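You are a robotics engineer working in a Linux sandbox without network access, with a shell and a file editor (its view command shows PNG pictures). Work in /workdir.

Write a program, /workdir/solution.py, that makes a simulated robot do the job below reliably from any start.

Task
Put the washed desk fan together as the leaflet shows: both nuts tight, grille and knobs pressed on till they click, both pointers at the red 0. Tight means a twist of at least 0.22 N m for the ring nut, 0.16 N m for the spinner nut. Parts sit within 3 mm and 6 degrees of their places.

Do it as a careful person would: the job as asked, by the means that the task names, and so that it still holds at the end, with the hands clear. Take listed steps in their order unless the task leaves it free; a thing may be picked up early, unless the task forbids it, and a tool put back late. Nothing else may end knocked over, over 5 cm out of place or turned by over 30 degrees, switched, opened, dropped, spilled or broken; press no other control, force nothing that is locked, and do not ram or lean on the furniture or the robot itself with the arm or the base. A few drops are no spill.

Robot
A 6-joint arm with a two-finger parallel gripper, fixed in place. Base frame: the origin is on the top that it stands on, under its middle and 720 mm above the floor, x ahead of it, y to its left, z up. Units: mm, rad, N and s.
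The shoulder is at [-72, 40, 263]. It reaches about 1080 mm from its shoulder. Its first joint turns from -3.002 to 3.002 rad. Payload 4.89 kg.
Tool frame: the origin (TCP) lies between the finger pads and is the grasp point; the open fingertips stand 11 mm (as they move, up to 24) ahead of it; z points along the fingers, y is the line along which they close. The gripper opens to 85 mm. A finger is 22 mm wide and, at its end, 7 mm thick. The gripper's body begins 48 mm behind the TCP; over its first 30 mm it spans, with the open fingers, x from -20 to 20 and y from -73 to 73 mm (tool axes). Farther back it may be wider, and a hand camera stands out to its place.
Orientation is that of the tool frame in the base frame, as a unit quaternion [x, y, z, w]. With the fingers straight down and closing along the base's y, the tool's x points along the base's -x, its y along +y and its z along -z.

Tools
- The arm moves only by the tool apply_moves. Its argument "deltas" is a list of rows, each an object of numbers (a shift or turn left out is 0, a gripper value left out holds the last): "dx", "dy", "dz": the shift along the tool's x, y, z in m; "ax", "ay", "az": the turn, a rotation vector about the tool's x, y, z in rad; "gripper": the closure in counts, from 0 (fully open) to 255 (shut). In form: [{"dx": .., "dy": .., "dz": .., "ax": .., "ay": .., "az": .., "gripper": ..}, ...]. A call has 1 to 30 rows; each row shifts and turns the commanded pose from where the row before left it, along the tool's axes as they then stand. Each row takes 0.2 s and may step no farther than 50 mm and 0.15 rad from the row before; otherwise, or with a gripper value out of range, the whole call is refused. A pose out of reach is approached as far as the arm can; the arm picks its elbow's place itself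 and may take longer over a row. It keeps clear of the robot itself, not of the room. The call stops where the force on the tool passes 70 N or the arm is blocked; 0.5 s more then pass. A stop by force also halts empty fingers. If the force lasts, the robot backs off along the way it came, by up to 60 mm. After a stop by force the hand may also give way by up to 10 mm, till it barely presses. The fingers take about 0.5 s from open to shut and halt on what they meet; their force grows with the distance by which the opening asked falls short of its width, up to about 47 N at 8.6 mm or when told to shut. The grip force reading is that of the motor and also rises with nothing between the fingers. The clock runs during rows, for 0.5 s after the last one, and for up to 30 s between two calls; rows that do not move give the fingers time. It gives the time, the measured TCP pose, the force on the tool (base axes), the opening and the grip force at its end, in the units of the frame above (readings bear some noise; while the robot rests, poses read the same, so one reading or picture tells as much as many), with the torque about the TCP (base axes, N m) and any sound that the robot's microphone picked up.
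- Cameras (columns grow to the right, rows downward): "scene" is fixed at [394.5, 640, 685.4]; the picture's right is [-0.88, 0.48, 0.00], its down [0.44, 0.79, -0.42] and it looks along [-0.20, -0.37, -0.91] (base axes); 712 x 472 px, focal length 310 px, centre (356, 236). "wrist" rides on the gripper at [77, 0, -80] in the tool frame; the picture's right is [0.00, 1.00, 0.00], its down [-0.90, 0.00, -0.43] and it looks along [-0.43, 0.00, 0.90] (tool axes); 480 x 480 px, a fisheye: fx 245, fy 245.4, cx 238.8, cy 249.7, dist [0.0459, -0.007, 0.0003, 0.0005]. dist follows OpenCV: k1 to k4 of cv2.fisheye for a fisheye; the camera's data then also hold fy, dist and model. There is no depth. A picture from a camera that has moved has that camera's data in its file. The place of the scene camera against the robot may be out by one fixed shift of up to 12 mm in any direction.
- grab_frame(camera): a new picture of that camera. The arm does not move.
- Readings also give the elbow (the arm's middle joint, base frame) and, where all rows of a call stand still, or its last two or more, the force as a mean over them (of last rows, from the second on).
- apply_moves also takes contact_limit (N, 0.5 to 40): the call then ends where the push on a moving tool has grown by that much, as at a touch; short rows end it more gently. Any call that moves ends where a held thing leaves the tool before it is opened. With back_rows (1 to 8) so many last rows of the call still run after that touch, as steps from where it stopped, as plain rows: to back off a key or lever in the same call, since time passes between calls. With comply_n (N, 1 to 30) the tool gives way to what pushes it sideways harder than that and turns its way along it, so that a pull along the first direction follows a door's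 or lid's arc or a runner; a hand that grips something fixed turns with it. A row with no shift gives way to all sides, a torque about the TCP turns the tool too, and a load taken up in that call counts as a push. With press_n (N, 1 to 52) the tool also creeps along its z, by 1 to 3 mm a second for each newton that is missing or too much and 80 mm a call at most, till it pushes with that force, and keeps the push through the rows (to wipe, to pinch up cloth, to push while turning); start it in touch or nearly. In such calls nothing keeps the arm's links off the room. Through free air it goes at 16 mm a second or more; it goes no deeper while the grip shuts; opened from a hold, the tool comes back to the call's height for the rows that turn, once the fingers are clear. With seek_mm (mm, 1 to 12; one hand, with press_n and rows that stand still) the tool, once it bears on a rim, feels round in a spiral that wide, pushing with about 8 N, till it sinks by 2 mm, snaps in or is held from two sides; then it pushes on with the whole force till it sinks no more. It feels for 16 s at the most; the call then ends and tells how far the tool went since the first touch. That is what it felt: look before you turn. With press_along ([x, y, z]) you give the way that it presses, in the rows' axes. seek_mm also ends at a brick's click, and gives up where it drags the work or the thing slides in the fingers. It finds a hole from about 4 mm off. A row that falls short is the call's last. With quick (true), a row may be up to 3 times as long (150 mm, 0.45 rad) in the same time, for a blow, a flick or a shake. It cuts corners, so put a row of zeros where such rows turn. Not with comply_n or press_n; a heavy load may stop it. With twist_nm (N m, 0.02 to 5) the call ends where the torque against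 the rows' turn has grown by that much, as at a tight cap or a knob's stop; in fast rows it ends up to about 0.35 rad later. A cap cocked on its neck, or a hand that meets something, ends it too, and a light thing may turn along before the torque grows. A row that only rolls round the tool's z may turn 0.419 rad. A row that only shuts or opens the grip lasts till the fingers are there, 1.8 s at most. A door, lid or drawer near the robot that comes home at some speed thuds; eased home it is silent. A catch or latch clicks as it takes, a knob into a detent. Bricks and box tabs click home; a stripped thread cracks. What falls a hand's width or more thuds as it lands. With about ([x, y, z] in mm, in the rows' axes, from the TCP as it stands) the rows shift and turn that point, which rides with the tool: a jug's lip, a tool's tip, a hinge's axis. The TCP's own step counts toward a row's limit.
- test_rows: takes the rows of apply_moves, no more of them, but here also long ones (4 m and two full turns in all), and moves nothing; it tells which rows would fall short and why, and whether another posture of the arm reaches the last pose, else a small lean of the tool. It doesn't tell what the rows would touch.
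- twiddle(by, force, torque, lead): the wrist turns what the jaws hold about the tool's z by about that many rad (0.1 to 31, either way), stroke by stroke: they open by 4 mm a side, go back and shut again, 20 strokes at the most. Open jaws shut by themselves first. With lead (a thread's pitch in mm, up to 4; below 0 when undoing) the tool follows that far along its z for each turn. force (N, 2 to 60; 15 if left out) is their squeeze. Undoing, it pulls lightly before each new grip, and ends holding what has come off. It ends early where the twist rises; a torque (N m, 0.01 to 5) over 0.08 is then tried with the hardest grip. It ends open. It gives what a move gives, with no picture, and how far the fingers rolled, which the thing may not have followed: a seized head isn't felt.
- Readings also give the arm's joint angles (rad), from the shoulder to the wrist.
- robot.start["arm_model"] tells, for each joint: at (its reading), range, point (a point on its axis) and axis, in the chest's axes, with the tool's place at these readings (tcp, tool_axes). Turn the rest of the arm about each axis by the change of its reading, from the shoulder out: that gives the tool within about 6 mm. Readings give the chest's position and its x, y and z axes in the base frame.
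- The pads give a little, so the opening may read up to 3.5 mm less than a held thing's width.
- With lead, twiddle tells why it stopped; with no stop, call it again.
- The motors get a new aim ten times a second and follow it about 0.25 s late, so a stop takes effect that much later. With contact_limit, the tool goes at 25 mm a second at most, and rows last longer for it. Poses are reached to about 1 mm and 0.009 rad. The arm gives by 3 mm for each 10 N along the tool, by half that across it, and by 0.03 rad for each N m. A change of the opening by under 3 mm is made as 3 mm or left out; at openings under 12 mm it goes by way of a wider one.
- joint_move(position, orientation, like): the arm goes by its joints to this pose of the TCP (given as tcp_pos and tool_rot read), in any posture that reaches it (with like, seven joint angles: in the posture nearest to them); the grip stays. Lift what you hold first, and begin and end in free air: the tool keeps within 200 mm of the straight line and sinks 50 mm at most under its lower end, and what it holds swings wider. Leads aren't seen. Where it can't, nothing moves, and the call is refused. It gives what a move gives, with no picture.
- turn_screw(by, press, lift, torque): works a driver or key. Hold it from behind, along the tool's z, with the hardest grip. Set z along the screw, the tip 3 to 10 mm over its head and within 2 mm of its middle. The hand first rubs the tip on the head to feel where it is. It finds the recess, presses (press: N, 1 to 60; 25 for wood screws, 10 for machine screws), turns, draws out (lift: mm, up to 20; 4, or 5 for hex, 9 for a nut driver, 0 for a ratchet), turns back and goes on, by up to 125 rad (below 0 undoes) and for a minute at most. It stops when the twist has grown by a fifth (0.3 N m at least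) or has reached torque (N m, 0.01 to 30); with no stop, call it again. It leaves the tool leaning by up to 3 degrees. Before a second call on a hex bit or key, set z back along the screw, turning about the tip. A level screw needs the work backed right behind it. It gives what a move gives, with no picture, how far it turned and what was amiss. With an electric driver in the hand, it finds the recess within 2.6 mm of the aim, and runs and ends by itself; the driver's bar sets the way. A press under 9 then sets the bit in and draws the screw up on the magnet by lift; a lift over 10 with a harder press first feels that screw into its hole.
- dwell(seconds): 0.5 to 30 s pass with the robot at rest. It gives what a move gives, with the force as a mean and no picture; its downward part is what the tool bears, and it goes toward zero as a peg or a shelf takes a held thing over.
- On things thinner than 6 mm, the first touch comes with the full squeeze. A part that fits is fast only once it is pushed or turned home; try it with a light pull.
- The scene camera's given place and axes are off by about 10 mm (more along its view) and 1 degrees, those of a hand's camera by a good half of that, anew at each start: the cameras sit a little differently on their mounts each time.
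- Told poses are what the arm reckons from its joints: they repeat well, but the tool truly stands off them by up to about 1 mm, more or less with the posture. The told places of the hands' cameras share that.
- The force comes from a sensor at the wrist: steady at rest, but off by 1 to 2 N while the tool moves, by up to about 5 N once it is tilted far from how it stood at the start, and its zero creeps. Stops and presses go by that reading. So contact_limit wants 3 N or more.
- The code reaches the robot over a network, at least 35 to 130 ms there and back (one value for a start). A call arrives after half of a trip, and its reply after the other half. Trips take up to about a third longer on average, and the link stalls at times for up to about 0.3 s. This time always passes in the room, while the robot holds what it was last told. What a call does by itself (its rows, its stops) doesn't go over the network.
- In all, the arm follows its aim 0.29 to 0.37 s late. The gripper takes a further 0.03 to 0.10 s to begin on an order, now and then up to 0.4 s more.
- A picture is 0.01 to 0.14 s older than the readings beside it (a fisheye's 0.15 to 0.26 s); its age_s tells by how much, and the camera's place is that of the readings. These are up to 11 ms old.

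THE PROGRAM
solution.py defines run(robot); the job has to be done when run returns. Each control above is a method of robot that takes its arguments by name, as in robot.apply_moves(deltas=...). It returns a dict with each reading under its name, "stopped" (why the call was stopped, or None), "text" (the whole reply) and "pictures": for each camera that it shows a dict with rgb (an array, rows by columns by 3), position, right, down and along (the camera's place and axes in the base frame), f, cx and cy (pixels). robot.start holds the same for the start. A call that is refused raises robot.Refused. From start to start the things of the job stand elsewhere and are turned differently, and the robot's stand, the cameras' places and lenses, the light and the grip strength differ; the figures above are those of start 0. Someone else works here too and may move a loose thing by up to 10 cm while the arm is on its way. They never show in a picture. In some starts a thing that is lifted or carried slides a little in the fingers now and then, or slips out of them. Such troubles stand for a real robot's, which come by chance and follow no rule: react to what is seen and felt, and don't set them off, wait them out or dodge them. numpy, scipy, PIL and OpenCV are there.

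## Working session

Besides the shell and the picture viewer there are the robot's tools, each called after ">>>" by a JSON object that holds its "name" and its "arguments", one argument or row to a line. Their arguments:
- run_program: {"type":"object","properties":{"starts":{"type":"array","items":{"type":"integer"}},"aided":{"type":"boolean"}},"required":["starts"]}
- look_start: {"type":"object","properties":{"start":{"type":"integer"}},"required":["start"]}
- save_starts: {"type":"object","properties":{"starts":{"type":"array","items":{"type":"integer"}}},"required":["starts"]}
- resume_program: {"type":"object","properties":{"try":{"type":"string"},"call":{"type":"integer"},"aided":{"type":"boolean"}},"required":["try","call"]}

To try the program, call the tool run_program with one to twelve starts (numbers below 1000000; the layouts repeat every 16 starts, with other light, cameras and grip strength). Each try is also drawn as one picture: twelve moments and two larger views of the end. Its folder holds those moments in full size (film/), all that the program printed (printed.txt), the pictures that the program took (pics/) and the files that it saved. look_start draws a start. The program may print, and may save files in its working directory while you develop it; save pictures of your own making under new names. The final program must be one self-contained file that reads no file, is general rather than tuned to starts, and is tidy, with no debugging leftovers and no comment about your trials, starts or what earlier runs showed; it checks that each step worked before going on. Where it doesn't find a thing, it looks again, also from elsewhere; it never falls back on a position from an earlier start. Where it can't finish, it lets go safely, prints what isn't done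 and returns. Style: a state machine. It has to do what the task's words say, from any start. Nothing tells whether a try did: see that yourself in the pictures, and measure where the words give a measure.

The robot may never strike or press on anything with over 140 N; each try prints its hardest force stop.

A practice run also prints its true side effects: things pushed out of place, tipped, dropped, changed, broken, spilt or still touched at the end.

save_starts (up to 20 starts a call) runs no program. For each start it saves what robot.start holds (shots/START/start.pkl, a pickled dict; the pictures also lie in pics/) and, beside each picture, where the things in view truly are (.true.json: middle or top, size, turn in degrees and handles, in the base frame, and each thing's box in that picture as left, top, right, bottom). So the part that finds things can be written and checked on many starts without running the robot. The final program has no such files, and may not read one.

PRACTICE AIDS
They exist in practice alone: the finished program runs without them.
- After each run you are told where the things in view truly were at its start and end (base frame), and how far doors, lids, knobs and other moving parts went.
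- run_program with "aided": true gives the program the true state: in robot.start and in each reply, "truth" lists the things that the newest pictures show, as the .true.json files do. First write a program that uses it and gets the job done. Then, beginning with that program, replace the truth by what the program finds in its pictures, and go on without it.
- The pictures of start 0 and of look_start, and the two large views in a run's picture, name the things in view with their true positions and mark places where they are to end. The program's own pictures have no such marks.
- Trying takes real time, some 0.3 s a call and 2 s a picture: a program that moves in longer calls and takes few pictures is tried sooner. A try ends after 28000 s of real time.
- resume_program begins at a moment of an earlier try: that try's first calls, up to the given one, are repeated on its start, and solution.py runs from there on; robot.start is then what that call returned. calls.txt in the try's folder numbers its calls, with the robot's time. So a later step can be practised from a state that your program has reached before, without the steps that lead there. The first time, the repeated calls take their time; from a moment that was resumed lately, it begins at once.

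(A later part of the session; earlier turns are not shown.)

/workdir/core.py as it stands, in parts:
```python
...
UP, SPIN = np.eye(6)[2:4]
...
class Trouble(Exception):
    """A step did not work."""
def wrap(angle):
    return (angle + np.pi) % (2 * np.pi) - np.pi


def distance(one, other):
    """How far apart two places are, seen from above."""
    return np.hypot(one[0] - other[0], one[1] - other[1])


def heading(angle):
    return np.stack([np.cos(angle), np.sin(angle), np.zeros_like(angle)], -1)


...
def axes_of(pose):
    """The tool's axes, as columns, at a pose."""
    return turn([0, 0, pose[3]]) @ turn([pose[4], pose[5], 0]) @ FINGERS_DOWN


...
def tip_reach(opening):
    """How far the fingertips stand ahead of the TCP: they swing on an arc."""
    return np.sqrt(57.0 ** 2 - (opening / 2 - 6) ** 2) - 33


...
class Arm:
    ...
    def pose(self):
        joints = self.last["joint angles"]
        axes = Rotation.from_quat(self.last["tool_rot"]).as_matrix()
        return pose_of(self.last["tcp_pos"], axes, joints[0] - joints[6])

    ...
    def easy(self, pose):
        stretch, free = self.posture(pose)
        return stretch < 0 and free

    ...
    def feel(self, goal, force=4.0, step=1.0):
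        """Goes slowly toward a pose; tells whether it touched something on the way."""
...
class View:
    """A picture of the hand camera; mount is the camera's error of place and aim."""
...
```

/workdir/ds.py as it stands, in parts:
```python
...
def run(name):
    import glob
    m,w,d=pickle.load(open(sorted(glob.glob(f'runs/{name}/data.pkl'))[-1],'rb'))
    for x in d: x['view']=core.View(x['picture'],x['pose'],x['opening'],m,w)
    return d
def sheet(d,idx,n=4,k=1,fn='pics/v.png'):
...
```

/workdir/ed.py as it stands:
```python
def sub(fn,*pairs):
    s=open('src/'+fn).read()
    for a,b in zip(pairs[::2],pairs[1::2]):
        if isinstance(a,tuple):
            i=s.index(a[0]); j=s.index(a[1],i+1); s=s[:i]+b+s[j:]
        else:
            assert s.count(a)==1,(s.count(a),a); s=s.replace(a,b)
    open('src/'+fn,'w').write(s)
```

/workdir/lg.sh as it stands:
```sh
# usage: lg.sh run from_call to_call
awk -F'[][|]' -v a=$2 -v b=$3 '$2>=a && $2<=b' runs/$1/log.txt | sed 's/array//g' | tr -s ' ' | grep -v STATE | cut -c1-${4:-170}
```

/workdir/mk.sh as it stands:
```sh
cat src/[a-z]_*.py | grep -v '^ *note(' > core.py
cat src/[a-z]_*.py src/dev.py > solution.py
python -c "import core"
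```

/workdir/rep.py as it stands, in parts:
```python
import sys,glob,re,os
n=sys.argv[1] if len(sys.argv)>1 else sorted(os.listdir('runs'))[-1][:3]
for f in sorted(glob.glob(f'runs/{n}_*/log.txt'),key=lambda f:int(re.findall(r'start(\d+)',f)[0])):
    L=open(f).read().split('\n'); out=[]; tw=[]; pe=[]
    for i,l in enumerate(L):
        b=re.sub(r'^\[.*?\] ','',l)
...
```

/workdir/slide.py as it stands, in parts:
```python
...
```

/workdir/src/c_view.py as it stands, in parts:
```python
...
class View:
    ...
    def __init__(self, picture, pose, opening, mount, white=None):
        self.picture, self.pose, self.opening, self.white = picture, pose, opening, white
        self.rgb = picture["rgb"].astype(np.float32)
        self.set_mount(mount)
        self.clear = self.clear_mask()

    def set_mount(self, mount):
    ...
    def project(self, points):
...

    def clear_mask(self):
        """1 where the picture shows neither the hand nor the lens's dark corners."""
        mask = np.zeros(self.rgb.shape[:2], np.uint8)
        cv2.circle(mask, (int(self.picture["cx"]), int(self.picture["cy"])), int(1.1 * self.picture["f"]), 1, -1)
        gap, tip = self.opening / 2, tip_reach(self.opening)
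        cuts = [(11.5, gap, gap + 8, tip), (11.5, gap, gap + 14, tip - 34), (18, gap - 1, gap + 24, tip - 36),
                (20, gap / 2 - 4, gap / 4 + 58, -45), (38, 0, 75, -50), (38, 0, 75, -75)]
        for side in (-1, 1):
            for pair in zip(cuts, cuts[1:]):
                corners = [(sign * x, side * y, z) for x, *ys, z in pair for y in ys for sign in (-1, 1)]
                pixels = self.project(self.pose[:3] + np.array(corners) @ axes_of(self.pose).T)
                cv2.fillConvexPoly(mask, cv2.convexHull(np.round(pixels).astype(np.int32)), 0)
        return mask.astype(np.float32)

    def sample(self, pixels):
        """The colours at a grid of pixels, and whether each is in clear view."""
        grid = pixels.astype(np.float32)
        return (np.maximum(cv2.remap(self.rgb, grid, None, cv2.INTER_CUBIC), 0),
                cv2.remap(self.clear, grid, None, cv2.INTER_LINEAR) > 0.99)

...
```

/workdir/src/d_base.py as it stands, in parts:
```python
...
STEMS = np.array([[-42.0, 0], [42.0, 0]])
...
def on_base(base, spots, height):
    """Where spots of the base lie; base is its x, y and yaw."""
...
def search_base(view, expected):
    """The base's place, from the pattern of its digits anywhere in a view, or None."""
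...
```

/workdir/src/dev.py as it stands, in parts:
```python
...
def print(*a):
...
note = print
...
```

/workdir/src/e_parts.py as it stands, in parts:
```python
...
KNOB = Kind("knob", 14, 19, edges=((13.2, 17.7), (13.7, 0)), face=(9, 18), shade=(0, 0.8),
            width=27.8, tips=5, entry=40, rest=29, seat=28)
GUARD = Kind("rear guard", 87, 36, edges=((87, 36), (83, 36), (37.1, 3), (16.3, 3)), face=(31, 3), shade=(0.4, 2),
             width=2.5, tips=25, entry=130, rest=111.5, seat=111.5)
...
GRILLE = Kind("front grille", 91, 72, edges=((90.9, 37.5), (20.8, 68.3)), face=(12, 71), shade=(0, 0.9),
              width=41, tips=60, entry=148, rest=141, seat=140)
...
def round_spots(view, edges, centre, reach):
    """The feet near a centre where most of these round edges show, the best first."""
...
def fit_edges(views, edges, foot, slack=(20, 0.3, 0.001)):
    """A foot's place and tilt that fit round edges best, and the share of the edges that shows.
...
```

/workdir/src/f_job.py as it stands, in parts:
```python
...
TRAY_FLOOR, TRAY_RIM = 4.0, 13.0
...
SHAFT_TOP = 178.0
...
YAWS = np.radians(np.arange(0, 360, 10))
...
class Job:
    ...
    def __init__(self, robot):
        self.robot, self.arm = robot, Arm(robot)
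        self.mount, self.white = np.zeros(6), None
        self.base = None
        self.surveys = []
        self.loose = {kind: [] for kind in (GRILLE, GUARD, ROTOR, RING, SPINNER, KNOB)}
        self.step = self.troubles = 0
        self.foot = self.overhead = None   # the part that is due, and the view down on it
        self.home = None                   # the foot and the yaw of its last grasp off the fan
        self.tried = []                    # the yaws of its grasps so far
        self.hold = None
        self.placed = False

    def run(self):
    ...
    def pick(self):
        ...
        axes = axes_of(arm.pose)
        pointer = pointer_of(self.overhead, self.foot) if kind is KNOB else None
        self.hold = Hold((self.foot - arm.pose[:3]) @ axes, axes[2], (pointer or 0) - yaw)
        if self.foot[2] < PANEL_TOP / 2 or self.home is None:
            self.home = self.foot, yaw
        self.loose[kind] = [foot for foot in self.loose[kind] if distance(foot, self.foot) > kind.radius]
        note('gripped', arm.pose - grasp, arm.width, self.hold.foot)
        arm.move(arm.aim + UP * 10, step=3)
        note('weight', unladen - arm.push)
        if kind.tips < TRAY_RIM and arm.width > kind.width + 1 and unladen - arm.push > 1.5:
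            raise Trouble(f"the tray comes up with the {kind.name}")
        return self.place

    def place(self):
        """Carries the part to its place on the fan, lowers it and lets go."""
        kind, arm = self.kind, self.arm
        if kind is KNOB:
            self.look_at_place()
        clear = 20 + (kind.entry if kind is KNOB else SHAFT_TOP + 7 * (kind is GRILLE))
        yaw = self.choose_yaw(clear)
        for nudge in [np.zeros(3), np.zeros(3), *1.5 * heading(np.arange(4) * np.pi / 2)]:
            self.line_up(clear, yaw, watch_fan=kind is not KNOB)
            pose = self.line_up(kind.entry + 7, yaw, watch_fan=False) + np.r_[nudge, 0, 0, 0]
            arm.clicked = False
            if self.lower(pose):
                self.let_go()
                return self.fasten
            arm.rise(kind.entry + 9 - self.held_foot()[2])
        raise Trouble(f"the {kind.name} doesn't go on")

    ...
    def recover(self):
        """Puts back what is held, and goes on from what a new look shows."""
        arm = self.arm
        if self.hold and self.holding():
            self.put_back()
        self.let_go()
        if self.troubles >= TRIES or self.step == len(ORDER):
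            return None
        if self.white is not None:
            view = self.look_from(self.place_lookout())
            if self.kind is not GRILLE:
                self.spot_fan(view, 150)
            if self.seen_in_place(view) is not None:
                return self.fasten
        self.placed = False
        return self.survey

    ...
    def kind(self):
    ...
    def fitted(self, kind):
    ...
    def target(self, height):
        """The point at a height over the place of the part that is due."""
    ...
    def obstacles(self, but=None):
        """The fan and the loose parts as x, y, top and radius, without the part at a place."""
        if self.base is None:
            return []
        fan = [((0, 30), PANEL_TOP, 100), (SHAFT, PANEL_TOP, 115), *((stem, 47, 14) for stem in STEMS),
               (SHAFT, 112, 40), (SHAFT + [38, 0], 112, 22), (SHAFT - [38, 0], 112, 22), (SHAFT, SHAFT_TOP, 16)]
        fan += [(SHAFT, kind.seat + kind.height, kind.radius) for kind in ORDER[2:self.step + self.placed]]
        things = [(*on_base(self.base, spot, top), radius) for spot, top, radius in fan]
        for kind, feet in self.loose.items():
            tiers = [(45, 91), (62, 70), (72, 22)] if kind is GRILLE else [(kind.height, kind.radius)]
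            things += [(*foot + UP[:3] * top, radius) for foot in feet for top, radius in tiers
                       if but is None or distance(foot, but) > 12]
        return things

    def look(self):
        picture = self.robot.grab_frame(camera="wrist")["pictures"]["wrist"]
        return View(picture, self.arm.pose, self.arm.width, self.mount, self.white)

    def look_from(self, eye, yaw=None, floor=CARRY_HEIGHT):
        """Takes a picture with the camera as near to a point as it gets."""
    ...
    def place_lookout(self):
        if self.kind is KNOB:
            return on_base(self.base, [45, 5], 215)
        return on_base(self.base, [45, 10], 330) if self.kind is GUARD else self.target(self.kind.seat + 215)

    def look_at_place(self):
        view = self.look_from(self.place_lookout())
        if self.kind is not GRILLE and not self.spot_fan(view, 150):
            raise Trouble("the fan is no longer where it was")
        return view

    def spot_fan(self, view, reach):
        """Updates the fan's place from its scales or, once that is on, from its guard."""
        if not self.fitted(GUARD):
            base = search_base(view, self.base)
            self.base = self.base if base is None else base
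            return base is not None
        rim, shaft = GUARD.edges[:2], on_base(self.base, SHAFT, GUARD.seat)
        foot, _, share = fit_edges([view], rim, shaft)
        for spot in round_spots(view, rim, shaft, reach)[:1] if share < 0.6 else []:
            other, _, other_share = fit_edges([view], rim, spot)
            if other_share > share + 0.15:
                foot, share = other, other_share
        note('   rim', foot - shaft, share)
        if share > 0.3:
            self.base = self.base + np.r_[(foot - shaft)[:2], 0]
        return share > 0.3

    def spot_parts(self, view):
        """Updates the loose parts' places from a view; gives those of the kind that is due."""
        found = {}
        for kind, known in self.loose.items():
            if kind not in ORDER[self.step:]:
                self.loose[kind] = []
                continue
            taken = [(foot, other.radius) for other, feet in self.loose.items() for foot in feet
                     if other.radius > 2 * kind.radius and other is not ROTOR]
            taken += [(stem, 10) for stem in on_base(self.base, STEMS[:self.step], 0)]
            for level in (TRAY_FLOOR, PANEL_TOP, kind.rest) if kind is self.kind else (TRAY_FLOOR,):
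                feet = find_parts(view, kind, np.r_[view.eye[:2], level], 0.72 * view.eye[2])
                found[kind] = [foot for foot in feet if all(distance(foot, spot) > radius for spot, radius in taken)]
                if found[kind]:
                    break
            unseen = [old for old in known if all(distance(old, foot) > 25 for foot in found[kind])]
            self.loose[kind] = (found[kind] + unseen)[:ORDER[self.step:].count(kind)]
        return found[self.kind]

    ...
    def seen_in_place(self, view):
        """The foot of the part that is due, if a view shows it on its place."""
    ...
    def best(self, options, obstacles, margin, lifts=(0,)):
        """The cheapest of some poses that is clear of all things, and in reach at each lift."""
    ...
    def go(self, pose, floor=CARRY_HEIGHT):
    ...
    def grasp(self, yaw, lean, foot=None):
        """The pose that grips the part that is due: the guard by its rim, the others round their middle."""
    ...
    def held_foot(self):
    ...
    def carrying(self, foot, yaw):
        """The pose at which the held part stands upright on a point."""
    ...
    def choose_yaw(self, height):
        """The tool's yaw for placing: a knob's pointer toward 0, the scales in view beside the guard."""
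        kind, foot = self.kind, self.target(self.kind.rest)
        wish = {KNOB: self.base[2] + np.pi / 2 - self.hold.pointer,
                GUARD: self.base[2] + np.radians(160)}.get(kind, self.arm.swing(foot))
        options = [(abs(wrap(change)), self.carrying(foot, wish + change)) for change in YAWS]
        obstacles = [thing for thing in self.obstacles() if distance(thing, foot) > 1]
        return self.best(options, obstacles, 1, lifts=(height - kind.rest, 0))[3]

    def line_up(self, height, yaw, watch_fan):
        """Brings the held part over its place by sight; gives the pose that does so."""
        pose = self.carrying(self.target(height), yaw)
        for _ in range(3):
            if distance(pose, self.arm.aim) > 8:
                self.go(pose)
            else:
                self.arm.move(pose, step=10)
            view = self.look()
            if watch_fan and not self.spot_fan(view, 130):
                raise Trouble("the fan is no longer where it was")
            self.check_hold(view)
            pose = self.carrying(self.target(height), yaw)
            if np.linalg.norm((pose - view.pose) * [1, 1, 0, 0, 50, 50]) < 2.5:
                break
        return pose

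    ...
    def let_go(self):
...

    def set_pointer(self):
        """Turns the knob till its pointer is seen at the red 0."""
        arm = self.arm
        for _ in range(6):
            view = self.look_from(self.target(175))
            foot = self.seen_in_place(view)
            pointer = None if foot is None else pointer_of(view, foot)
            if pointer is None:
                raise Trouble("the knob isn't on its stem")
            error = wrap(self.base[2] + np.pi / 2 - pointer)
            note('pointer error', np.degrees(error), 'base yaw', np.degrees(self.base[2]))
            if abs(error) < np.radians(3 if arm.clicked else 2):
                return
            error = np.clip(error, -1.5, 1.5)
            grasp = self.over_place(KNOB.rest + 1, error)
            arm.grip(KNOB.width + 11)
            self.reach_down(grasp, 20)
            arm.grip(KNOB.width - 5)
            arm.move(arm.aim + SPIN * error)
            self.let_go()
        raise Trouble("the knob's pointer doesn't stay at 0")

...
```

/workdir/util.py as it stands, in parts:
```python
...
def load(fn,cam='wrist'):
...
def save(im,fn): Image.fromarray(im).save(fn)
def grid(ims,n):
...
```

>>> {"name": "run_program", "arguments": {
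  "starts": [12,17,28,29,30,31,32,33,34,35],
  "aided": true
}}

```text
start 12: the program ran to its end; ended at 992 s after 402 calls; force stops 0; side effects: none; picture: runs/031_start12/film.png
truly, at the start (base frame, mm): desk fan base middle [425.0, 356.0, 89.0], turned -170.0 degrees; rear guard middle [756.0, 258.0, 22.0], turned 174.0 degrees; three-winged rotor middle [207.0, 431.0, 20.0], turned -160.0 degrees; pointer knob middle [841.0, 521.0, 10.0], turned -133.0 degrees; pointer knob middle [767.0, 402.0, 14.0], turned 170.0 degrees; ring nut middle [608.0, 391.0, 12.0], turned 40.0 degrees; spinner nut middle [15.0, 469.0, 13.0], turned -103.0 degrees; front grille middle [90.0, 277.0, 40.0], turned -180.0 degrees; blue parts tray middle [704.0, 340.0, 7.0], turned 165.0 degrees; desk fan leaflet middle [472.0, -31.0, 133.0], turned -176.0 degrees
truly, at the end (base frame, mm): desk fan base middle [423.0, 352.0, 89.0], turned -176.0 degrees; rear guard middle [425.0, 319.0, 130.0], turned -171.0 degrees; three-winged rotor middle [423.0, 324.0, 152.0], turned -177.0 degrees; pointer knob middle [458.0, 442.0, 38.0], turned -176.0 degrees; pointer knob middle [374.0, 435.0, 38.0], turned -177.0 degrees; ring nut middle [425.0, 319.0, 123.0], turned 104.0 degrees; spinner nut middle [425.0, 319.0, 177.0], turned -62.0 degrees; front grille middle [425.0, 319.0, 176.0], turned 145.0 degrees; desk fan leaflet middle [472.0, -31.0, 133.0], turned -176.0 degrees; blue parts tray middle [704.0, 340.0, 7.0], turned 165.0 degrees; teal parts tray middle [140.0, 342.0, 7.0], turned 180.0 degrees
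truly, parts that move: pedal bin lid turns from 0 (shut) to 94 (open) degrees: -0 at the start, -0 to -0 on the way, -0 at the end

start 17: the program ran to its end; ended at 1399 s after 632 calls; force stops 0; side effects: none; picture: runs/031_start17/film.png
truly, at the start (base frame, mm): desk fan base middle [479.0, 369.0, 89.0], turned -175.0 degrees; rear guard middle [697.0, 303.0, 22.0], turned -178.0 degrees; three-winged rotor middle [248.0, 423.0, 20.0], turned -164.0 degrees; pointer knob middle [834.0, 376.0, 14.0], turned 107.0 degrees; pointer knob middle [732.0, 464.0, 14.0], turned -144.0 degrees; ring nut middle [662.0, 469.0, 12.0], turned 5.0 degrees; spinner nut middle [110.0, 428.0, 13.0], turned -52.0 degrees; front grille middle [121.0, 277.0, 40.0], turned 176.0 degrees; desk fan leaflet middle [538.0, -30.0, 133.0], turned 166.0 degrees
truly, at the end (base frame, mm): desk fan base middle [476.0, 366.0, 89.0], turned -179.0 degrees; rear guard middle [477.0, 332.0, 130.0], turned 177.0 degrees; three-winged rotor middle [475.0, 337.0, 152.0], turned -177.0 degrees; pointer knob middle [432.0, 451.0, 38.0], turned 179.0 degrees; pointer knob middle [516.0, 453.0, 38.0], turned -180.0 degrees; ring nut middle [477.0, 332.0, 123.0], turned 55.0 degrees; spinner nut middle [477.0, 332.0, 177.0], turned -137.0 degrees; front grille middle [246.0, 429.0, 40.0], turned -27.0 degrees; blue parts tray middle [756.0, 351.0, 7.0], turned -178.0 degrees; blue t-shirt middle [1063.0, 161.0, 32.0], its own corners (two of the hem, then the upper outer ends) [[984.0, 157.0, 1.0], [1056.0, 165.0, 1.0], [1112.0, 63.0, 1.0], [1008.0, 238.0, 1.0]], the middle of its top edge [1147.0, 139.0, 5.0], 20% lying open

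start 28: the program ran to its end; ended at 877 s after 344 calls; force stops 0; side effects: none; picture: runs/031_start28/film.png
truly, at the start (base frame, mm): desk fan base middle [425.0, 356.0, 89.0], turned -170.0 degrees; rear guard middle [756.0, 258.0, 22.0], turned 174.0 degrees; three-winged rotor middle [207.0, 431.0, 20.0], turned -160.0 degrees; pointer knob middle [841.0, 521.0, 10.0], turned -133.0 degrees; pointer knob middle [767.0, 402.0, 14.0], turned 170.0 degrees; ring nut middle [608.0, 391.0, 12.0], turned 40.0 degrees; spinner nut middle [15.0, 469.0, 13.0], turned -103.0 degrees; front grille middle [90.0, 277.0, 40.0], turned -180.0 degrees; desk fan leaflet middle [472.0, -31.0, 133.0], turned -176.0 degrees; blue parts tray middle [704.0, 340.0, 7.0], turned 165.0 degrees
truly, at the end (base frame, mm): desk fan base middle [421.0, 352.0, 89.0], turned -175.0 degrees; rear guard middle [424.0, 318.0, 130.0], turned -170.0 degrees; three-winged rotor middle [422.0, 323.0, 152.0], turned -177.0 degrees; pointer knob middle [372.0, 434.0, 38.0], turned -177.0 degrees; pointer knob middle [456.0, 442.0, 38.0], turned -175.0 degrees; ring nut middle [424.0, 318.0, 123.0], turned 104.0 degrees; front grille middle [424.0, 318.0, 176.0], turned 145.0 degrees; desk fan leaflet middle [472.0, -31.0, 133.0], turned -176.0 degrees; blue parts tray middle [704.0, 340.0, 7.0], turned 165.0 degrees; teal parts tray middle [140.0, 342.0, 7.0], turned -180.0 degrees
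truly, parts that move: pedal bin lid turns from 0 (shut) to 94 (open) degrees: -0 at the start, -0 to -0 on the way, -0 at the end

start 29: the program ran to its end; ended at 1052 s after 463 calls; force stops 0; side effects: none; picture: runs/031_start29/film.png
truly, at the start (base frame, mm): desk fan base middle [472.0, 358.0, 89.0], turned -179.0 degrees; rear guard middle [816.0, 247.0, 22.0], turned -63.0 degrees; three-winged rotor middle [271.0, 418.0, 20.0], turned -163.0 degrees; pointer knob middle [862.0, 456.0, 14.0], turned 171.0 degrees; pointer knob middle [747.0, 408.0, 14.0], turned -91.0 degrees; ring nut middle [641.0, 437.0, 12.0], turned 60.0 degrees; spinner nut middle [85.0, 452.0, 13.0], turned 90.0 degrees; front grille middle [146.0, 272.0, 40.0], turned 177.0 degrees; desk fan leaflet middle [585.0, -64.0, 133.0], turned 165.0 degrees; blue parts tray middle [752.0, 348.0, 7.0], turned 175.0 degrees
truly, at the end (base frame, mm): desk fan base middle [471.0, 351.0, 89.0], turned 175.0 degrees; rear guard middle [468.0, 317.0, 130.0], turned -59.0 degrees; three-winged rotor middle [466.0, 322.0, 152.0], turned -179.0 degrees; pointer knob middle [521.0, 434.0, 38.0], turned 175.0 degrees; pointer knob middle [437.0, 441.0, 38.0], turned 173.0 degrees; ring nut middle [468.0, 318.0, 123.0], turned 88.0 degrees; front grille middle [468.0, 317.0, 176.0], turned 159.0 degrees; teal parts tray middle [199.0, 333.0, 7.0], turned 177.0 degrees; blue parts tray middle [752.0, 348.0, 7.0], turned 175.0 degrees; desk fan leaflet middle [585.0, -64.0, 133.0], turned 165.0 degrees

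start 30: the program ran to its end; ended at 867 s after 339 calls; force stops 0; side effects: none; picture: runs/031_start30/film.png
truly, at the start (base frame, mm): desk fan base middle [494.0, 343.0, 89.0], turned 180.0 degrees; rear guard middle [783.0, 234.0, 23.0], turned -113.0 degrees; three-winged rotor middle [259.0, 408.0, 20.0], turned -166.0 degrees; pointer knob middle [859.0, 403.0, 14.0], turned 168.0 degrees; pointer knob middle [702.0, 508.0, 10.0], turned -99.0 degrees; ring nut middle [663.0, 438.0, 12.0], turned -84.0 degrees; spinner nut middle [85.0, 485.0, 13.0], turned 103.0 degrees; front grille middle [127.0, 268.0, 40.0], turned 174.0 degrees; teal parts tray middle [184.0, 327.0, 7.0], turned 174.0 degrees
truly, at the end (base frame, mm): desk fan base middle [489.0, 339.0, 89.0], turned 176.0 degrees; rear guard middle [487.0, 305.0, 130.0], turned -103.0 degrees; three-winged rotor middle [485.0, 310.0, 152.0], turned 178.0 degrees; pointer knob middle [537.0, 422.0, 38.0], turned 175.0 degrees; pointer knob middle [453.0, 428.0, 38.0], turned 175.0 degrees; ring nut middle [487.0, 305.0, 123.0], turned -41.0 degrees; front grille middle [487.0, 305.0, 176.0], turned 144.0 degrees; desk fan leaflet middle [537.0, -42.0, 133.0], turned 180.0 degrees; blue parts tray middle [780.0, 330.0, 7.0], turned -176.0 degrees; teal parts tray middle [184.0, 327.0, 7.0], turned 174.0 degrees

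start 31: the program ran to its end; ended at 916 s after 369 calls; force stops 0; side effects: none; picture: runs/031_start31/film.png
truly, at the start (base frame, mm): desk fan base middle [459.0, 348.0, 89.0], turned -178.0 degrees; rear guard middle [685.0, 279.0, 22.0], turned 80.0 degrees; three-winged rotor middle [263.0, 420.0, 20.0], turned -160.0 degrees; pointer knob middle [820.0, 367.0, 14.0], turned -116.0 degrees; pointer knob middle [788.0, 433.0, 14.0], turned -124.0 degrees; ring nut middle [704.0, 448.0, 12.0], turned 177.0 degrees; spinner nut middle [92.0, 412.0, 13.0], turned -127.0 degrees; front grille middle [147.0, 266.0, 40.0], turned 180.0 degrees; blue parts tray middle [761.0, 325.0, 7.0], turned 177.0 degrees; teal parts tray middle [197.0, 331.0, 7.0], turned 180.0 degrees; desk fan leaflet middle [542.0, -21.0, 133.0], turned 165.0 degrees
truly, at the end (base frame, mm): desk fan base middle [454.0, 343.0, 89.0], turned 177.0 degrees; rear guard middle [451.0, 309.0, 130.0], turned 81.0 degrees; three-winged rotor middle [450.0, 314.0, 152.0], turned 179.0 degrees; pointer knob middle [501.0, 427.0, 38.0], turned 176.0 degrees; pointer knob middle [417.0, 432.0, 38.0], turned 175.0 degrees; ring nut middle [452.0, 309.0, 123.0], turned -133.0 degrees; spinner nut middle [452.0, 309.0, 177.0], turned 175.0 degrees; front grille middle [451.0, 309.0, 176.0], turned 163.0 degrees; teal parts tray middle [197.0, 331.0, 7.0], turned 180.0 degrees; desk fan leaflet middle [542.0, -21.0, 133.0], turned 165.0 degrees; blue parts tray middle [761.0, 325.0, 7.0], turned 177.0 degrees

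start 32: the program ran to its end; ended at 941 s after 396 calls; force stops 0; side effects: none; picture: runs/031_start32/film.png
truly, at the start (base frame, mm): desk fan base middle [475.0, 361.0, 89.0], turned -180.0 degrees; rear guard middle [809.0, 251.0, 22.0], turned 22.0 degrees; three-winged rotor middle [266.0, 403.0, 20.0], turned -166.0 degrees; pointer knob middle [794.0, 396.0, 14.0], turned -177.0 degrees; pointer knob middle [728.0, 437.0, 14.0], turned 117.0 degrees; ring nut middle [657.0, 468.0, 12.0], turned -160.0 degrees; spinner nut middle [118.0, 391.0, 13.0], turned -171.0 degrees; front grille middle [133.0, 263.0, 40.0], turned 174.0 degrees; desk fan leaflet middle [519.0, -51.0, 133.0], turned -167.0 degrees
truly, at the end (base frame, mm): desk fan base middle [473.0, 359.0, 89.0], turned 177.0 degrees; rear guard middle [471.0, 326.0, 130.0], turned 33.0 degrees; three-winged rotor middle [469.0, 330.0, 152.0], turned -178.0 degrees; pointer knob middle [436.0, 448.0, 38.0], turned 178.0 degrees; pointer knob middle [520.0, 443.0, 38.0], turned 177.0 degrees; ring nut middle [471.0, 326.0, 123.0], turned 97.0 degrees; spinner nut middle [471.0, 326.0, 177.0], turned 88.0 degrees; front grille middle [471.0, 326.0, 176.0], turned 144.0 degrees; blue parts tray middle [733.0, 337.0, 7.0], turned 180.0 degrees; teal parts tray middle [190.0, 322.0, 7.0], turned 174.0 degrees; desk fan leaflet middle [519.0, -51.0, 133.0], turned -167.0 degrees

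start 33: the program ran to its end; ended at 915 s after 377 calls; force stops 0; side effects: none; picture: runs/031_start33/film.png
truly, at the start (base frame, mm): desk fan base middle [479.0, 369.0, 89.0], turned -175.0 degrees; rear guard middle [697.0, 303.0, 22.0], turned -178.0 degrees; three-winged rotor middle [248.0, 423.0, 20.0], turned -164.0 degrees; pointer knob middle [834.0, 376.0, 14.0], turned 107.0 degrees; pointer knob middle [733.0, 463.0, 14.0], turned -144.0 degrees; ring nut middle [662.0, 469.0, 12.0], turned 5.0 degrees; spinner nut middle [110.0, 427.0, 13.0], turned -52.0 degrees; front grille middle [121.0, 277.0, 40.0], turned 176.0 degrees; teal parts tray middle [176.0, 339.0, 7.0], turned 176.0 degrees
truly, at the end (base frame, mm): desk fan base middle [476.0, 363.0, 89.0], turned 178.0 degrees; rear guard middle [475.0, 329.0, 130.0], turned -169.0 degrees; three-winged rotor middle [473.0, 334.0, 152.0], turned -178.0 degrees; pointer knob middle [521.0, 449.0, 38.0], turned 177.0 degrees; pointer knob middle [437.0, 451.0, 38.0], turned 178.0 degrees; ring nut middle [475.0, 330.0, 123.0], turned 44.0 degrees; spinner nut middle [475.0, 330.0, 177.0], turned -166.0 degrees; front grille middle [475.0, 329.0, 176.0], turned 150.0 degrees; blue parts tray middle [756.0, 351.0, 7.0], turned -178.0 degrees; desk fan leaflet middle [538.0, -30.0, 133.0], turned 166.0 degrees; teal parts tray middle [176.0, 339.0, 7.0], turned 176.0 degrees

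start 34: the program ran to its end; ended at 977 s after 407 calls; force stops 0; side effects: none; picture: runs/031_start34/film.png
truly, at the start (base frame, mm): desk fan base middle [466.0, 325.0, 89.0], turned 177.0 degrees; rear guard middle [766.0, 272.0, 22.0], turned -146.0 degrees; three-winged rotor middle [255.0, 432.0, 20.0], turned -160.0 degrees; pointer knob middle [906.0, 425.0, 14.0], turned -69.0 degrees; pointer knob middle [765.0, 441.0, 14.0], turned -51.0 degrees; ring nut middle [708.0, 491.0, 12.0], turned 89.0 degrees; spinner nut middle [117.0, 461.0, 13.0], turned 109.0 degrees; front grille middle [137.0, 279.0, 40.0], turned 180.0 degrees; teal parts tray middle [188.0, 344.0, 7.0], turned 180.0 degrees
truly, at the end (base frame, mm): desk fan base middle [464.0, 322.0, 89.0], turned 174.0 degrees; rear guard middle [460.0, 288.0, 130.0], turned -145.0 degrees; three-winged rotor middle [459.0, 293.0, 152.0], turned 178.0 degrees; pointer knob middle [431.0, 412.0, 38.0], turned 175.0 degrees; pointer knob middle [514.0, 404.0, 38.0], turned 174.0 degrees; ring nut middle [460.0, 289.0, 123.0], turned 0.0 degrees; spinner nut middle [460.0, 289.0, 177.0], turned 42.0 degrees; front grille middle [460.0, 288.0, 176.0], turned 150.0 degrees; teal parts tray middle [188.0, 344.0, 7.0], turned 180.0 degrees; desk fan leaflet middle [455.0, -81.0, 133.0], turned 166.0 degrees; blue parts tray middle [769.0, 348.0, 7.0], turned 176.0 degrees

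start 35: the program ran to its end; ended at 880 s after 391 calls; force stops 0; side effects: none; picture: runs/031_start35/film.png
truly, at the start (base frame, mm): desk fan base middle [477.0, 268.0, 89.0], turned 176.0 degrees; rear guard middle [813.0, 180.0, 23.0], turned -164.0 degrees; three-winged rotor middle [258.0, 400.0, 20.0], turned -158.0 degrees; pointer knob middle [859.0, 408.0, 14.0], turned 177.0 degrees; pointer knob middle [667.0, 403.0, 14.0], turned 145.0 degrees; ring nut middle [647.0, 284.0, 12.0], turned 108.0 degrees; spinner nut middle [57.0, 434.0, 13.0], turned 158.0 degrees; front grille middle [147.0, 242.0, 40.0], turned -178.0 degrees; desk fan leaflet middle [424.0, -51.0, 133.0], turned 176.0 degrees; blue parts tray middle [751.0, 273.0, 7.0], turned -177.0 degrees
truly, at the end (base frame, mm): desk fan base middle [470.0, 264.0, 89.0], turned 173.0 degrees; rear guard middle [466.0, 231.0, 130.0], turned -160.0 degrees; three-winged rotor middle [465.0, 236.0, 152.0], turned 171.0 degrees; pointer knob middle [522.0, 345.0, 38.0], turned 172.0 degrees; pointer knob middle [439.0, 355.0, 38.0], turned 170.0 degrees; ring nut middle [466.0, 231.0, 123.0], turned 165.0 degrees; spinner nut middle [466.0, 231.0, 177.0], turned 177.0 degrees; front grille middle [466.0, 231.0, 176.0], turned 155.0 degrees; desk fan leaflet middle [424.0, -51.0, 133.0], turned 176.0 degrees; teal parts tray middle [194.0, 309.0, 7.0], turned -178.0 degrees; blue parts tray middle [751.0, 273.0, 7.0], turned -177.0 degrees
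```

```bash
cd /workdir; sed -i "s/and 'it sank' not in b)/and 'it sank' not in b and 'left the tool' not in b)/; s/out.append(l\[:170\])/out.append(l[:95])/" rep.py; python rep.py 031 8; python slide.py 031
```

```text
031_start12 [402|79] The fan is put together. snaps 3 twist 7 ptr 0.07 1.03 seeks 2 touches 7
      [235|48] place: stopped in row 6: the held thing left the tool; the commanded pose is now the m
      [257|54] HEARD thud
      [257|54] place: stopped in row 8: the held thing left the tool; the commanded pose is now the m
      [280|61] hold [425.43 319.74 197.76] [0.12 0.9 0.01] [-0. -0.] 0.87 target [425.78 319.84] T[426.3 318.6 191. ] yaw -177.0 tilt 5
      [282|62] hold [426.43 320.51 184.14] [-0.4 -0.11 0.12] [-0. 0.] 0.85 target [425.78 319.84] T[426.3 319.6 178. ] yaw -177.0 tilt 5
031_start17 [632|179] Not done: front grille snaps 2 twist 5 ptr 0.84 1.78 seeks 0 touches 7
      [321|63] place: stopped in row 6: the held thing left the tool; the commanded pose is now the m
      [372|73] fasten: the front grille didn't click
      [394|79] place: stopped in row 10: the held thing left the tool; the commanded pose is now the 
      [434|96] find: the front grille is nowhere to be seen
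      [474|113] find: the front grille is nowhere to be seen
      [514|130] find: the front grille is nowhere to be seen
      [554|147] find: the front grille is nowhere to be seen
      [592|163] find: the front grille is nowhere to be seen
031_start28 [344|66] The fan is put together. snaps 3 twist 7 ptr -0.31 1.46 seeks 1 touches 7
031_start29 [463|85] The fan is put together. snaps 3 twist 17 ptr 0.06 1.09 seeks 0 touches 7
      [345|65] pick: the spinner nut is no longer where it was
031_start30 [339|66] The fan is put together. snaps 3 twist 6 ptr 1.45 0.22 seeks 1 touches 7
031_start31 [369|69] The fan is put together. snaps 3 twist 8 ptr 0.43 1.52 seeks 1 touches 7
031_start32 [396|72] The fan is put together. snaps 3 twist 10 ptr 0.86 -1.48 seeks 2 touches 7
031_start33 [377|70] The fan is put together. snaps 3 twist 9 ptr 0.67 0.81 seeks 1 touches 7
031_start34 [407|82] The fan is put together. snaps 3 twist 11 ptr 0.39 -0.9 seeks 0 touches 7
      [47|15] fasten: the knob isn't on its place
      [64|22] pick: the hand can't get there
031_start35 [391|71] The fan is put together. snaps 3 twist 6 ptr 0.96 2.08 seeks 1 touches 7
031_start12  K-1.7/2 K 0.3/1 G 0.1/0 R 0.1/0 o DROP  o DROP  o-0.0/5 S-0.0/0 F 1.0/0
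031_start17  K 0.3/0 K 0.2/0 G 2.0/0 R 0.5/0 o 0.3/0 S-2.2/0 F DROP  F 0.3/0 F DROP 
031_start28  K 0.0/0 K-0.6/0 G 1.1/0 R 0.3/0 o-0.2/0 S 0.3/0 F 0.5/0
031_start29  K-0.4/0 K 0.1/0 G 1.2/0 R-0.3/0 o 0.2/0 S 0.2/0 F 0.8/0
031_start30  K-0.5/0 K-0.7/0 G 0.9/1 R-1.6/0 o 3.6/0 S-0.4/0 F 2.5/0
031_start31  K-0.3/0 K-0.3/0 G 1.5/1 R-0.5/0 o 5.2/1 S-1.9/0 F 0.4/0
031_start32  K 0.3/0 K 0.4/0 G 1.9/1 R 0.3/0 o 0.6/0 S 0.2/0 F 4.1/0
031_start33  K-2.5/0 K 0.5/0 G15.3/3 R 0.4/0 o-0.1/0 S-0.3/0 F-0.6/0
031_start34  K-0.8/0 K-0.0/0 G 1.4/0 R 0.2/0 o 0.2/0 S 0.4/0 F 0.2/0
031_start35  K-0.2/0 K 0.2/0 G-0.0/0 R-0.5/0 o 0.8/0 S 0.0/0 F 0.3/0
```

```bash
cd /workdir && sh lg.sh 031_start17 340 398 170; echo; sh lg.sh 031_start34 32 90 150; python - <<'E'
import pickle,ds
s=open('ds.py').read()
s=s.replace("    for x in d: x['view']=core.View(x['picture'],x['pose'],x['opening'],m,w)\n    return d","""    class L(dict):
        def __missing__(x,k): return core.View(x['picture'],x['pose'],x['opening'],m,w)
    return [L(x) for x in d]""")
open('ds.py','w').write(s)
E
python - <<'E'
import ds,util
a=ds.run('031_start17'); b=ds.run('031_start34')
util.save(util.grid([a[73]['picture']['rgb'],a[79]['picture']['rgb'],b[15]['picture']['rgb']],3),'pics/v.png')
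E
```

```text
[343|69] gripped [ 0.51 0.35 0.58 0. -0. 0. ] 40.9 [ 0.53 0.32 82.7 ]
[344|69] weight 0.6
[346|70] rim [1.73 2.06 0.05] 0.41
[346|70] hold [477.42 331.56 204.5 ] [-0.33 0.23 -0.11] [-0. -0.] 0.88 target [478.32 334.35] T[478. 331. 204.] yaw 150.0 tilt 0
[348|71] rim [1.06 1.95 0.12] 0.39
[348|71] hold [478.4 334.39 204.97] [ 0.37 -0.02 0.23] [-0. 0.] 0.81 target [479.38 336.3 ] T[479. 334. 205.] yaw 150.0 tilt 0
[350|72] hold [479.56 336.53 154.29] [-0.12 -0. 0.08] [ 0.01 -0. ] 0.85 target [479.38 336.3 ] T[480. 336. 154.] yaw 150.0 tilt 0
[354|72] touch [479.77 335.65 147.39] [0.1, 0.1, -0.2]
[355|72] {'comply_n': 2} [480.4 336.04 144.39] [-1.2, 0.2, 6.1]
[359|73] in place [([478.71, 335.12, 140.95])] [479.38 336.3 141. ] T[479. 335. 140.] yaw 150.0 tilt 3
[365|73] top [ 0.22 0.1 4.52 -0. -0. 0. ]
[366|73] press 15 [480. 336.7 239.7 0.42 -0. 0.01] [-3.1, -1.1, 14.5] False
[367|73] press 25 [480.5 336.9 239.6 0.42 -0. 0.02] [-3.3, 1.0, 23.8] False
[368|73] press 34 [481. 337.1 239.3 0.42 -0. 0.04] [-1.5, 1.0, 33.2] False
[369|73] press 42 [481. 337.1 239.3 0.42 -0. 0.04] [-3.5, -0.1, 40.3] False
[370|73] press 48 [481. 337.2 239.3 0.42 -0.01 0.04] [-1.3, 0.4, 46.2] False
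[371|73] press 52 [481. 337.3 239.3 0.42 -0.01 0.04] [-2.5, -0.4, 51.2] False
[372|73] fasten: the front grille didn't click
[376|74] in place [([476.8 , 332.83, 141.06])] [479.38 336.3 141. ] T[477. 333. 141.] yaw 150.0 tilt 0
[378|75] rim [-9.53 -1.32 -0.03] 0.38
[387|79] foot [477. 332.77 141.15] 0.88 0.35 0.0 T[477. 333. 141.] yaw 150.0 tilt 0
[392|79] gripped [-0. -0.27 0.23 -0.01 0.01 -0. ] 40.9 [ 0.18 -0.37 82.35]
[393|79] weight 1.7
[394|79] STOP stopped in row 10: the held thing left the tool; the commanded pose is now the measured one [469.9, 334.4, 287.4]
[394|79] place: stopped in row 10: the held thing left the tool; the commanded pose is now the measured one
[398|80] in place [] [469.85 334.98 141. ] T[246. 429. 4.] yaw -27.0 tilt 180

[32|11] gripped [ 0.69 0.01 0.16 0. -0.01 -0. ] 28.1 [ 0.51 -0.38 28.61]
[33|11] weight 1.0
[37|13] hold [512.49 408.73 60.41] [0.1 0.67 0.08] [0. 0.] 0.67 target [512.23 408.86] T[512. 409. 61.] yaw 177.0 tilt 0
[39|14] hold [512.47 408.89 47.29] [ 0.03 -0.25 0.11] [0. 0.] 0.68 target [512.23 408.86] T[512. 409. 47.] yaw 178.0 tilt 0
[43|14] touch [512.77 409.49 28.99] [-0.1, 0.0, 1.0]
[47|15] in place [] [512.05 409. 29. ] T[512. 409. 29.] yaw 178.0 tilt 0
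[47|15] fasten: the knob isn't on its place
[51|16] in place [([503.81, 409.47, 28.99])] [512.2 408.94 29. ] T[512. 409. 29.] yaw 178.0 tilt 0
[64|22] clutter [0. 1. 2. 2. 3. 3. 5. 5. 4. 3. 6. 6. 6. 5. 2. 2. 2. 1.]
[64|22] pick: the hand can't get there
[68|23] in place [([511.88, 409.28, 28.95])] [512.15 409.21 29. ] T[512. 409. 29.] yaw 178.0 tilt 0
[70|24] in place [([512.01, 409.21, 28.97])] [512.24 409.15 29. ] T[512. 409. 29.] yaw 178.0 tilt 0
[72|25] in place [([512.11, 409.22, 29.04])] [512.24 409.15 29. ] T[512. 409. 29.] yaw 178.0 tilt 0
[72|25] pointer error -0.18 base yaw 177.19
[78|25] top [ 0.36 0.75 1.92 0. 0.01 -0.01]
[79|25] press 15 [512.8 410. 72.4 -1.62 0. -0. ] [-1.6, -3.0, 16.8] False
[80|25] press 25 [512.8 409.9 72.3 -1.62 0.01 0. ] [-3.0, -2.0, 25.9] False
[81|25] HEARD snap
[81|25] press 34 [512.5 409.5 71.2 -1.62 0.01 0. ] [-2.9, -3.7, 35.1] True
[84|26] in place [([511.91, 409.42, 28.88])] [512.24 409.15 29. ] T[512. 409. 28.] yaw 177.0 tilt 0
[84|26] pointer error 0.39 base yaw 177.19
[89|28] clutter [ 0. 1. 6. 9. 14. 20. 26. 32. 37. 37. 31. 21. 16. 10. 6. 4. 1. 0.]
```

View /workdir/pics/v.png

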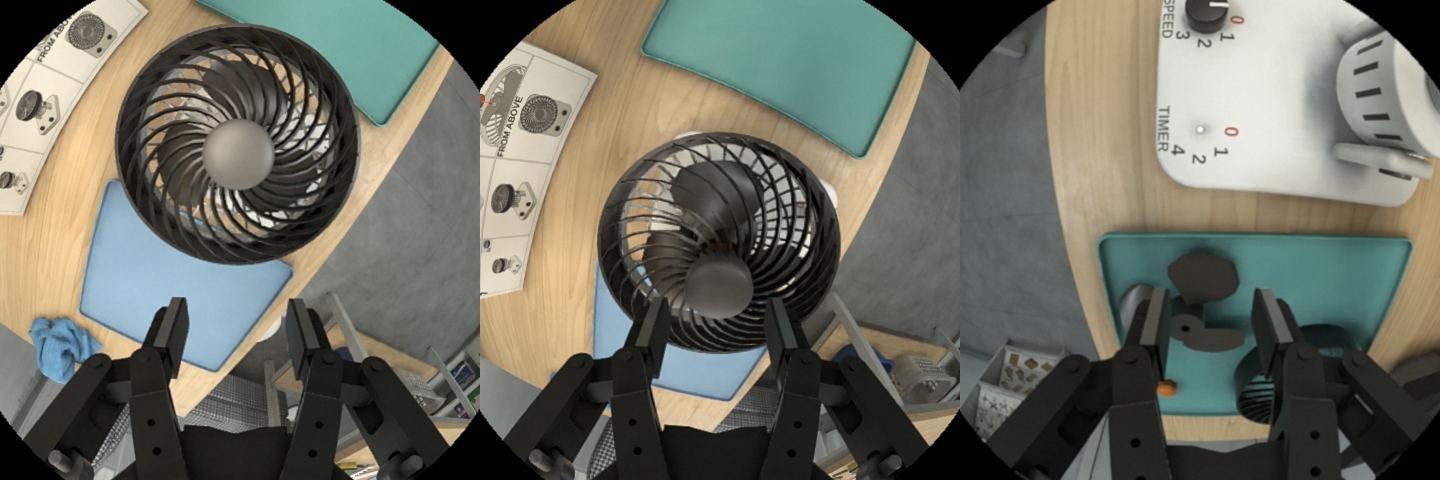

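```bash
cd /workdir && python - <<'E'
import glob,re,collections,pickle,numpy as np
W=collections.defaultdict(list)
for r in glob.glob('runs/027_*')+glob.glob('runs/031_*'):
    d=pickle.load(open(r+'/data.pkl','rb'))[2]
    for l in open(r+'/log.txt'):
        m=re.search(r'\|(\d+)\] +rim \[(.*?)\] (\S+)',l)
        if m:
            x=d[int(m.group(1))]; t=[w for w in x['tag'].split() if w not in('run','<module>','look_from')]
            W[(x['step'],t[-1])].append((float(m.group(3)),np.hypot(*np.array(m.group(2).split(),float)[:2])))
for k in sorted(W): w=np.array(W[k]); print(k,len(w),np.sort(w[:,0])[[0,len(w)//10,len(w)//2]],w[:,1].max().round(1))
E
```

```text
(3, 'line_up') 21 [0.75 0.78 0.81] 1.5
(3, 'look_at_place') 40 [0.94 0.95 0.97] 1.2
(3, 'screw_home') 82 [0.85 0.91 0.96] 2.5
(3, 'tighten') 130 [0.78 0.88 0.95] 1.4
(4, 'line_up') 34 [0.61 0.63 0.67] 0.6
(4, 'look_at_place') 19 [0.94 0.95 0.96] 0.5
(4, 'recover') 12 [0.83 0.85 0.95] 0.4
(4, 'survey') 12 [0.47 0.49 0.67] 0.5
(5, 'line_up') 19 [0.75 0.85 0.92] 0.5
(5, 'look_at_place') 38 [0.91 0.94 0.97] 3.5
(5, 'recover') 1 [0.97 0.97 0.97] 0.2
(5, 'screw_home') 57 [0.82 0.87 0.91] 0.8
(5, 'survey') 1 [0.93 0.93 0.93] 0.2
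(5, 'tighten') 49 [0.87 0.89 0.92] 0.5
(6, 'line_up') 21 [0.36 0.39 0.48] 2.7
(6, 'survey') 10 [0.38 0.81 0.86] 9.6
```

```bash
cd /workdir && python - <<'E'
from ed import sub
sub('c_view.py','''        self.clear = self.clear_mask()
''','''        self.clear = np.zeros(self.rgb.shape[:2], np.float32)   # 1 where the room is in clear view
        cv2.circle(self.clear, (int(picture["cx"]), int(picture["cy"])), int(1.1 * picture["f"]), 1, -1)
        self.hide_fingers(opening)
''','self.picture, self.pose, self.opening, self.white = picture, pose, opening, white','self.picture, self.pose, self.white = picture, pose, white',
('    def clear_mask(self):','        cuts = ['),'''    def hide(self, corners):
        """Leaves out what lies behind a solid with these corners."""
        cv2.fillConvexPoly(self.clear, cv2.convexHull(np.round(self.project(corners)).astype(np.int32)), 0)

    def hide_fingers(self, opening):
        gap, tip = opening / 2, tip_reach(opening)
''',
('                pixels = self.project(self.pose[:3]','\n    def sample'),'''                self.hide(self.pose[:3] + np.array(corners) @ axes_of(self.pose).T)
''')
sub('f_job.py',
('        note(\'weight\'','        return self.place'),'''        note('weight', unladen - arm.push)
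        rim_pinched = kind.tips < TRAY_RIM and arm.width > kind.width + 1
        if unladen - arm.push > (1.5 if rim_pinched else 4.5):
            arm.feel(grasp, step=2)
            self.let_go()
            raise Trouble(f"something else comes up with the {kind.name}")
''',
('        if kind is KNOB:\n            self.look_at_place()','            pose = self.line_up(kind.entry'),'''        if kind is KNOB:
            self.look_at_place()
        clear = 20 + (kind.entry if kind is KNOB else SHAFT_TOP + 7 * (kind is GRILLE))
        yaw = self.choose_yaw(clear)
        if kind is GRILLE:
            self.look_past_grille(clear, yaw)
        for nudge in [np.zeros(3), np.zeros(3), *1.5 * heading(np.arange(4) * np.pi / 2)]:
            self.line_up(clear, yaw, watch_fan=kind not in (KNOB, GRILLE))
''',
('            if self.kind is not GRILLE:\n                self.spot_fan','        self.placed = False\n        return self.survey'),'''            self.spot_fan(view, 150)
            start_anew = self.kind in (KNOB, GRILLE) and not arm.clicked and self.troubles % 3 == 0
            if self.seen_in_place(view) is not None and not start_anew:
                return self.fasten
''',
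('            things += [(*foot + UP','    def look(self)'),'''            things += [(*foot + UP[:3] * top, radius) for foot in feet for top, radius in tiers]
        return [thing for thing in things if but is None or distance(thing, but) > 12]

''',
'without the part at a place."""','without what stands at a place."""',
'on_base(self.base, [45, 5], 215)','on_base(self.base, STEMS[self.step] / 2 + [25, 5], 215)',
('    def look_at_place(self):','    def spot_parts('),'''    def look_at_place(self):
        view = self.look_from(self.place_lookout())
        self.confirm_fan(view)
        return view

    def look_past_grille(self, height, yaw):
        """Looks at the fan with the held grille, which would hide it, off to one side."""
        self.go(self.carrying(self.target(height) + 120 * heading(yaw), yaw))
        view = self.look()
        rim = self.held_foot() + (GRILLE.radius + 4) * heading(YAWS)
        view.hide(np.r_[rim, rim + UP[:3] * 42])
        self.confirm_fan(view)

    def confirm_fan(self, view):
        if not self.spot_fan(view, 150):
            raise Trouble("the fan is no longer where it was")

    def spot_fan(self, view, reach):
        """Updates the fan's place from its scales or, once they are on, from its guard or grille."""
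        if not self.fitted(GUARD):
            base = search_base(view, self.base)
            self.base = self.base if base is None else base
            return base is not None
        marks = [(GUARD.edges[:2], GUARD.seat)]
        if self.kind is GRILLE and not self.hold:
            marks.append((GRILLE.edges, GRILLE.rest))
        for edges, level in marks:
            shaft = self.target(level)
            foot, _, share = fit_edges([view], edges, shaft)
            for spot in round_spots(view, edges, shaft, reach)[:1] if share < 0.7 else []:
                other, _, other_share = fit_edges([view], edges, spot)
                if other_share > share + 0.1:
                    foot, share = other, other_share
            note('   rim', foot - shaft, share)
            if share > 0.52:
                self.base = self.base + np.r_[(foot - shaft)[:2], 0]
                return True
        return False

''',
'''        obstacles = [thing for thing in self.obstacles() if distance(thing, foot) > 1]
        return self.best(options, obstacles, 1, lifts''','''        return self.best(options, self.obstacles(but=foot), 1, lifts''',
'''            if watch_fan and not self.spot_fan(view, 130):
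                raise Trouble("the fan is no longer where it was")
''','''            if watch_fan:
                self.confirm_fan(view)
''',
('        obstacles = [thing for thing in self.obstacles() if distance(thing, foot) > 1]\n        options = [(abs(wrap(change)), self.grasp','    def set_pointer'),
'''        grasps = [(abs(wrap(change)), self.grasp(wish + change, 0, foot)) for change in YAWS]
        options = [(cost, pose) for cost, pose in grasps if self.arm.easy(pose + SPIN * turned)]
        return self.best(options, self.obstacles(but=foot), 1)

''')
E
sh mk.sh; grep -n "opening" src/c_view.py src/d_base.py src/e_parts.py | head
```

```text
src/c_view.py:9:    def __init__(self, picture, pose, opening, mount, white=None):
src/c_view.py:15:        self.hide_fingers(opening)
src/c_view.py:34:    def hide_fingers(self, opening):
src/c_view.py:35:        gap, tip = opening / 2, tip_reach(opening)
```

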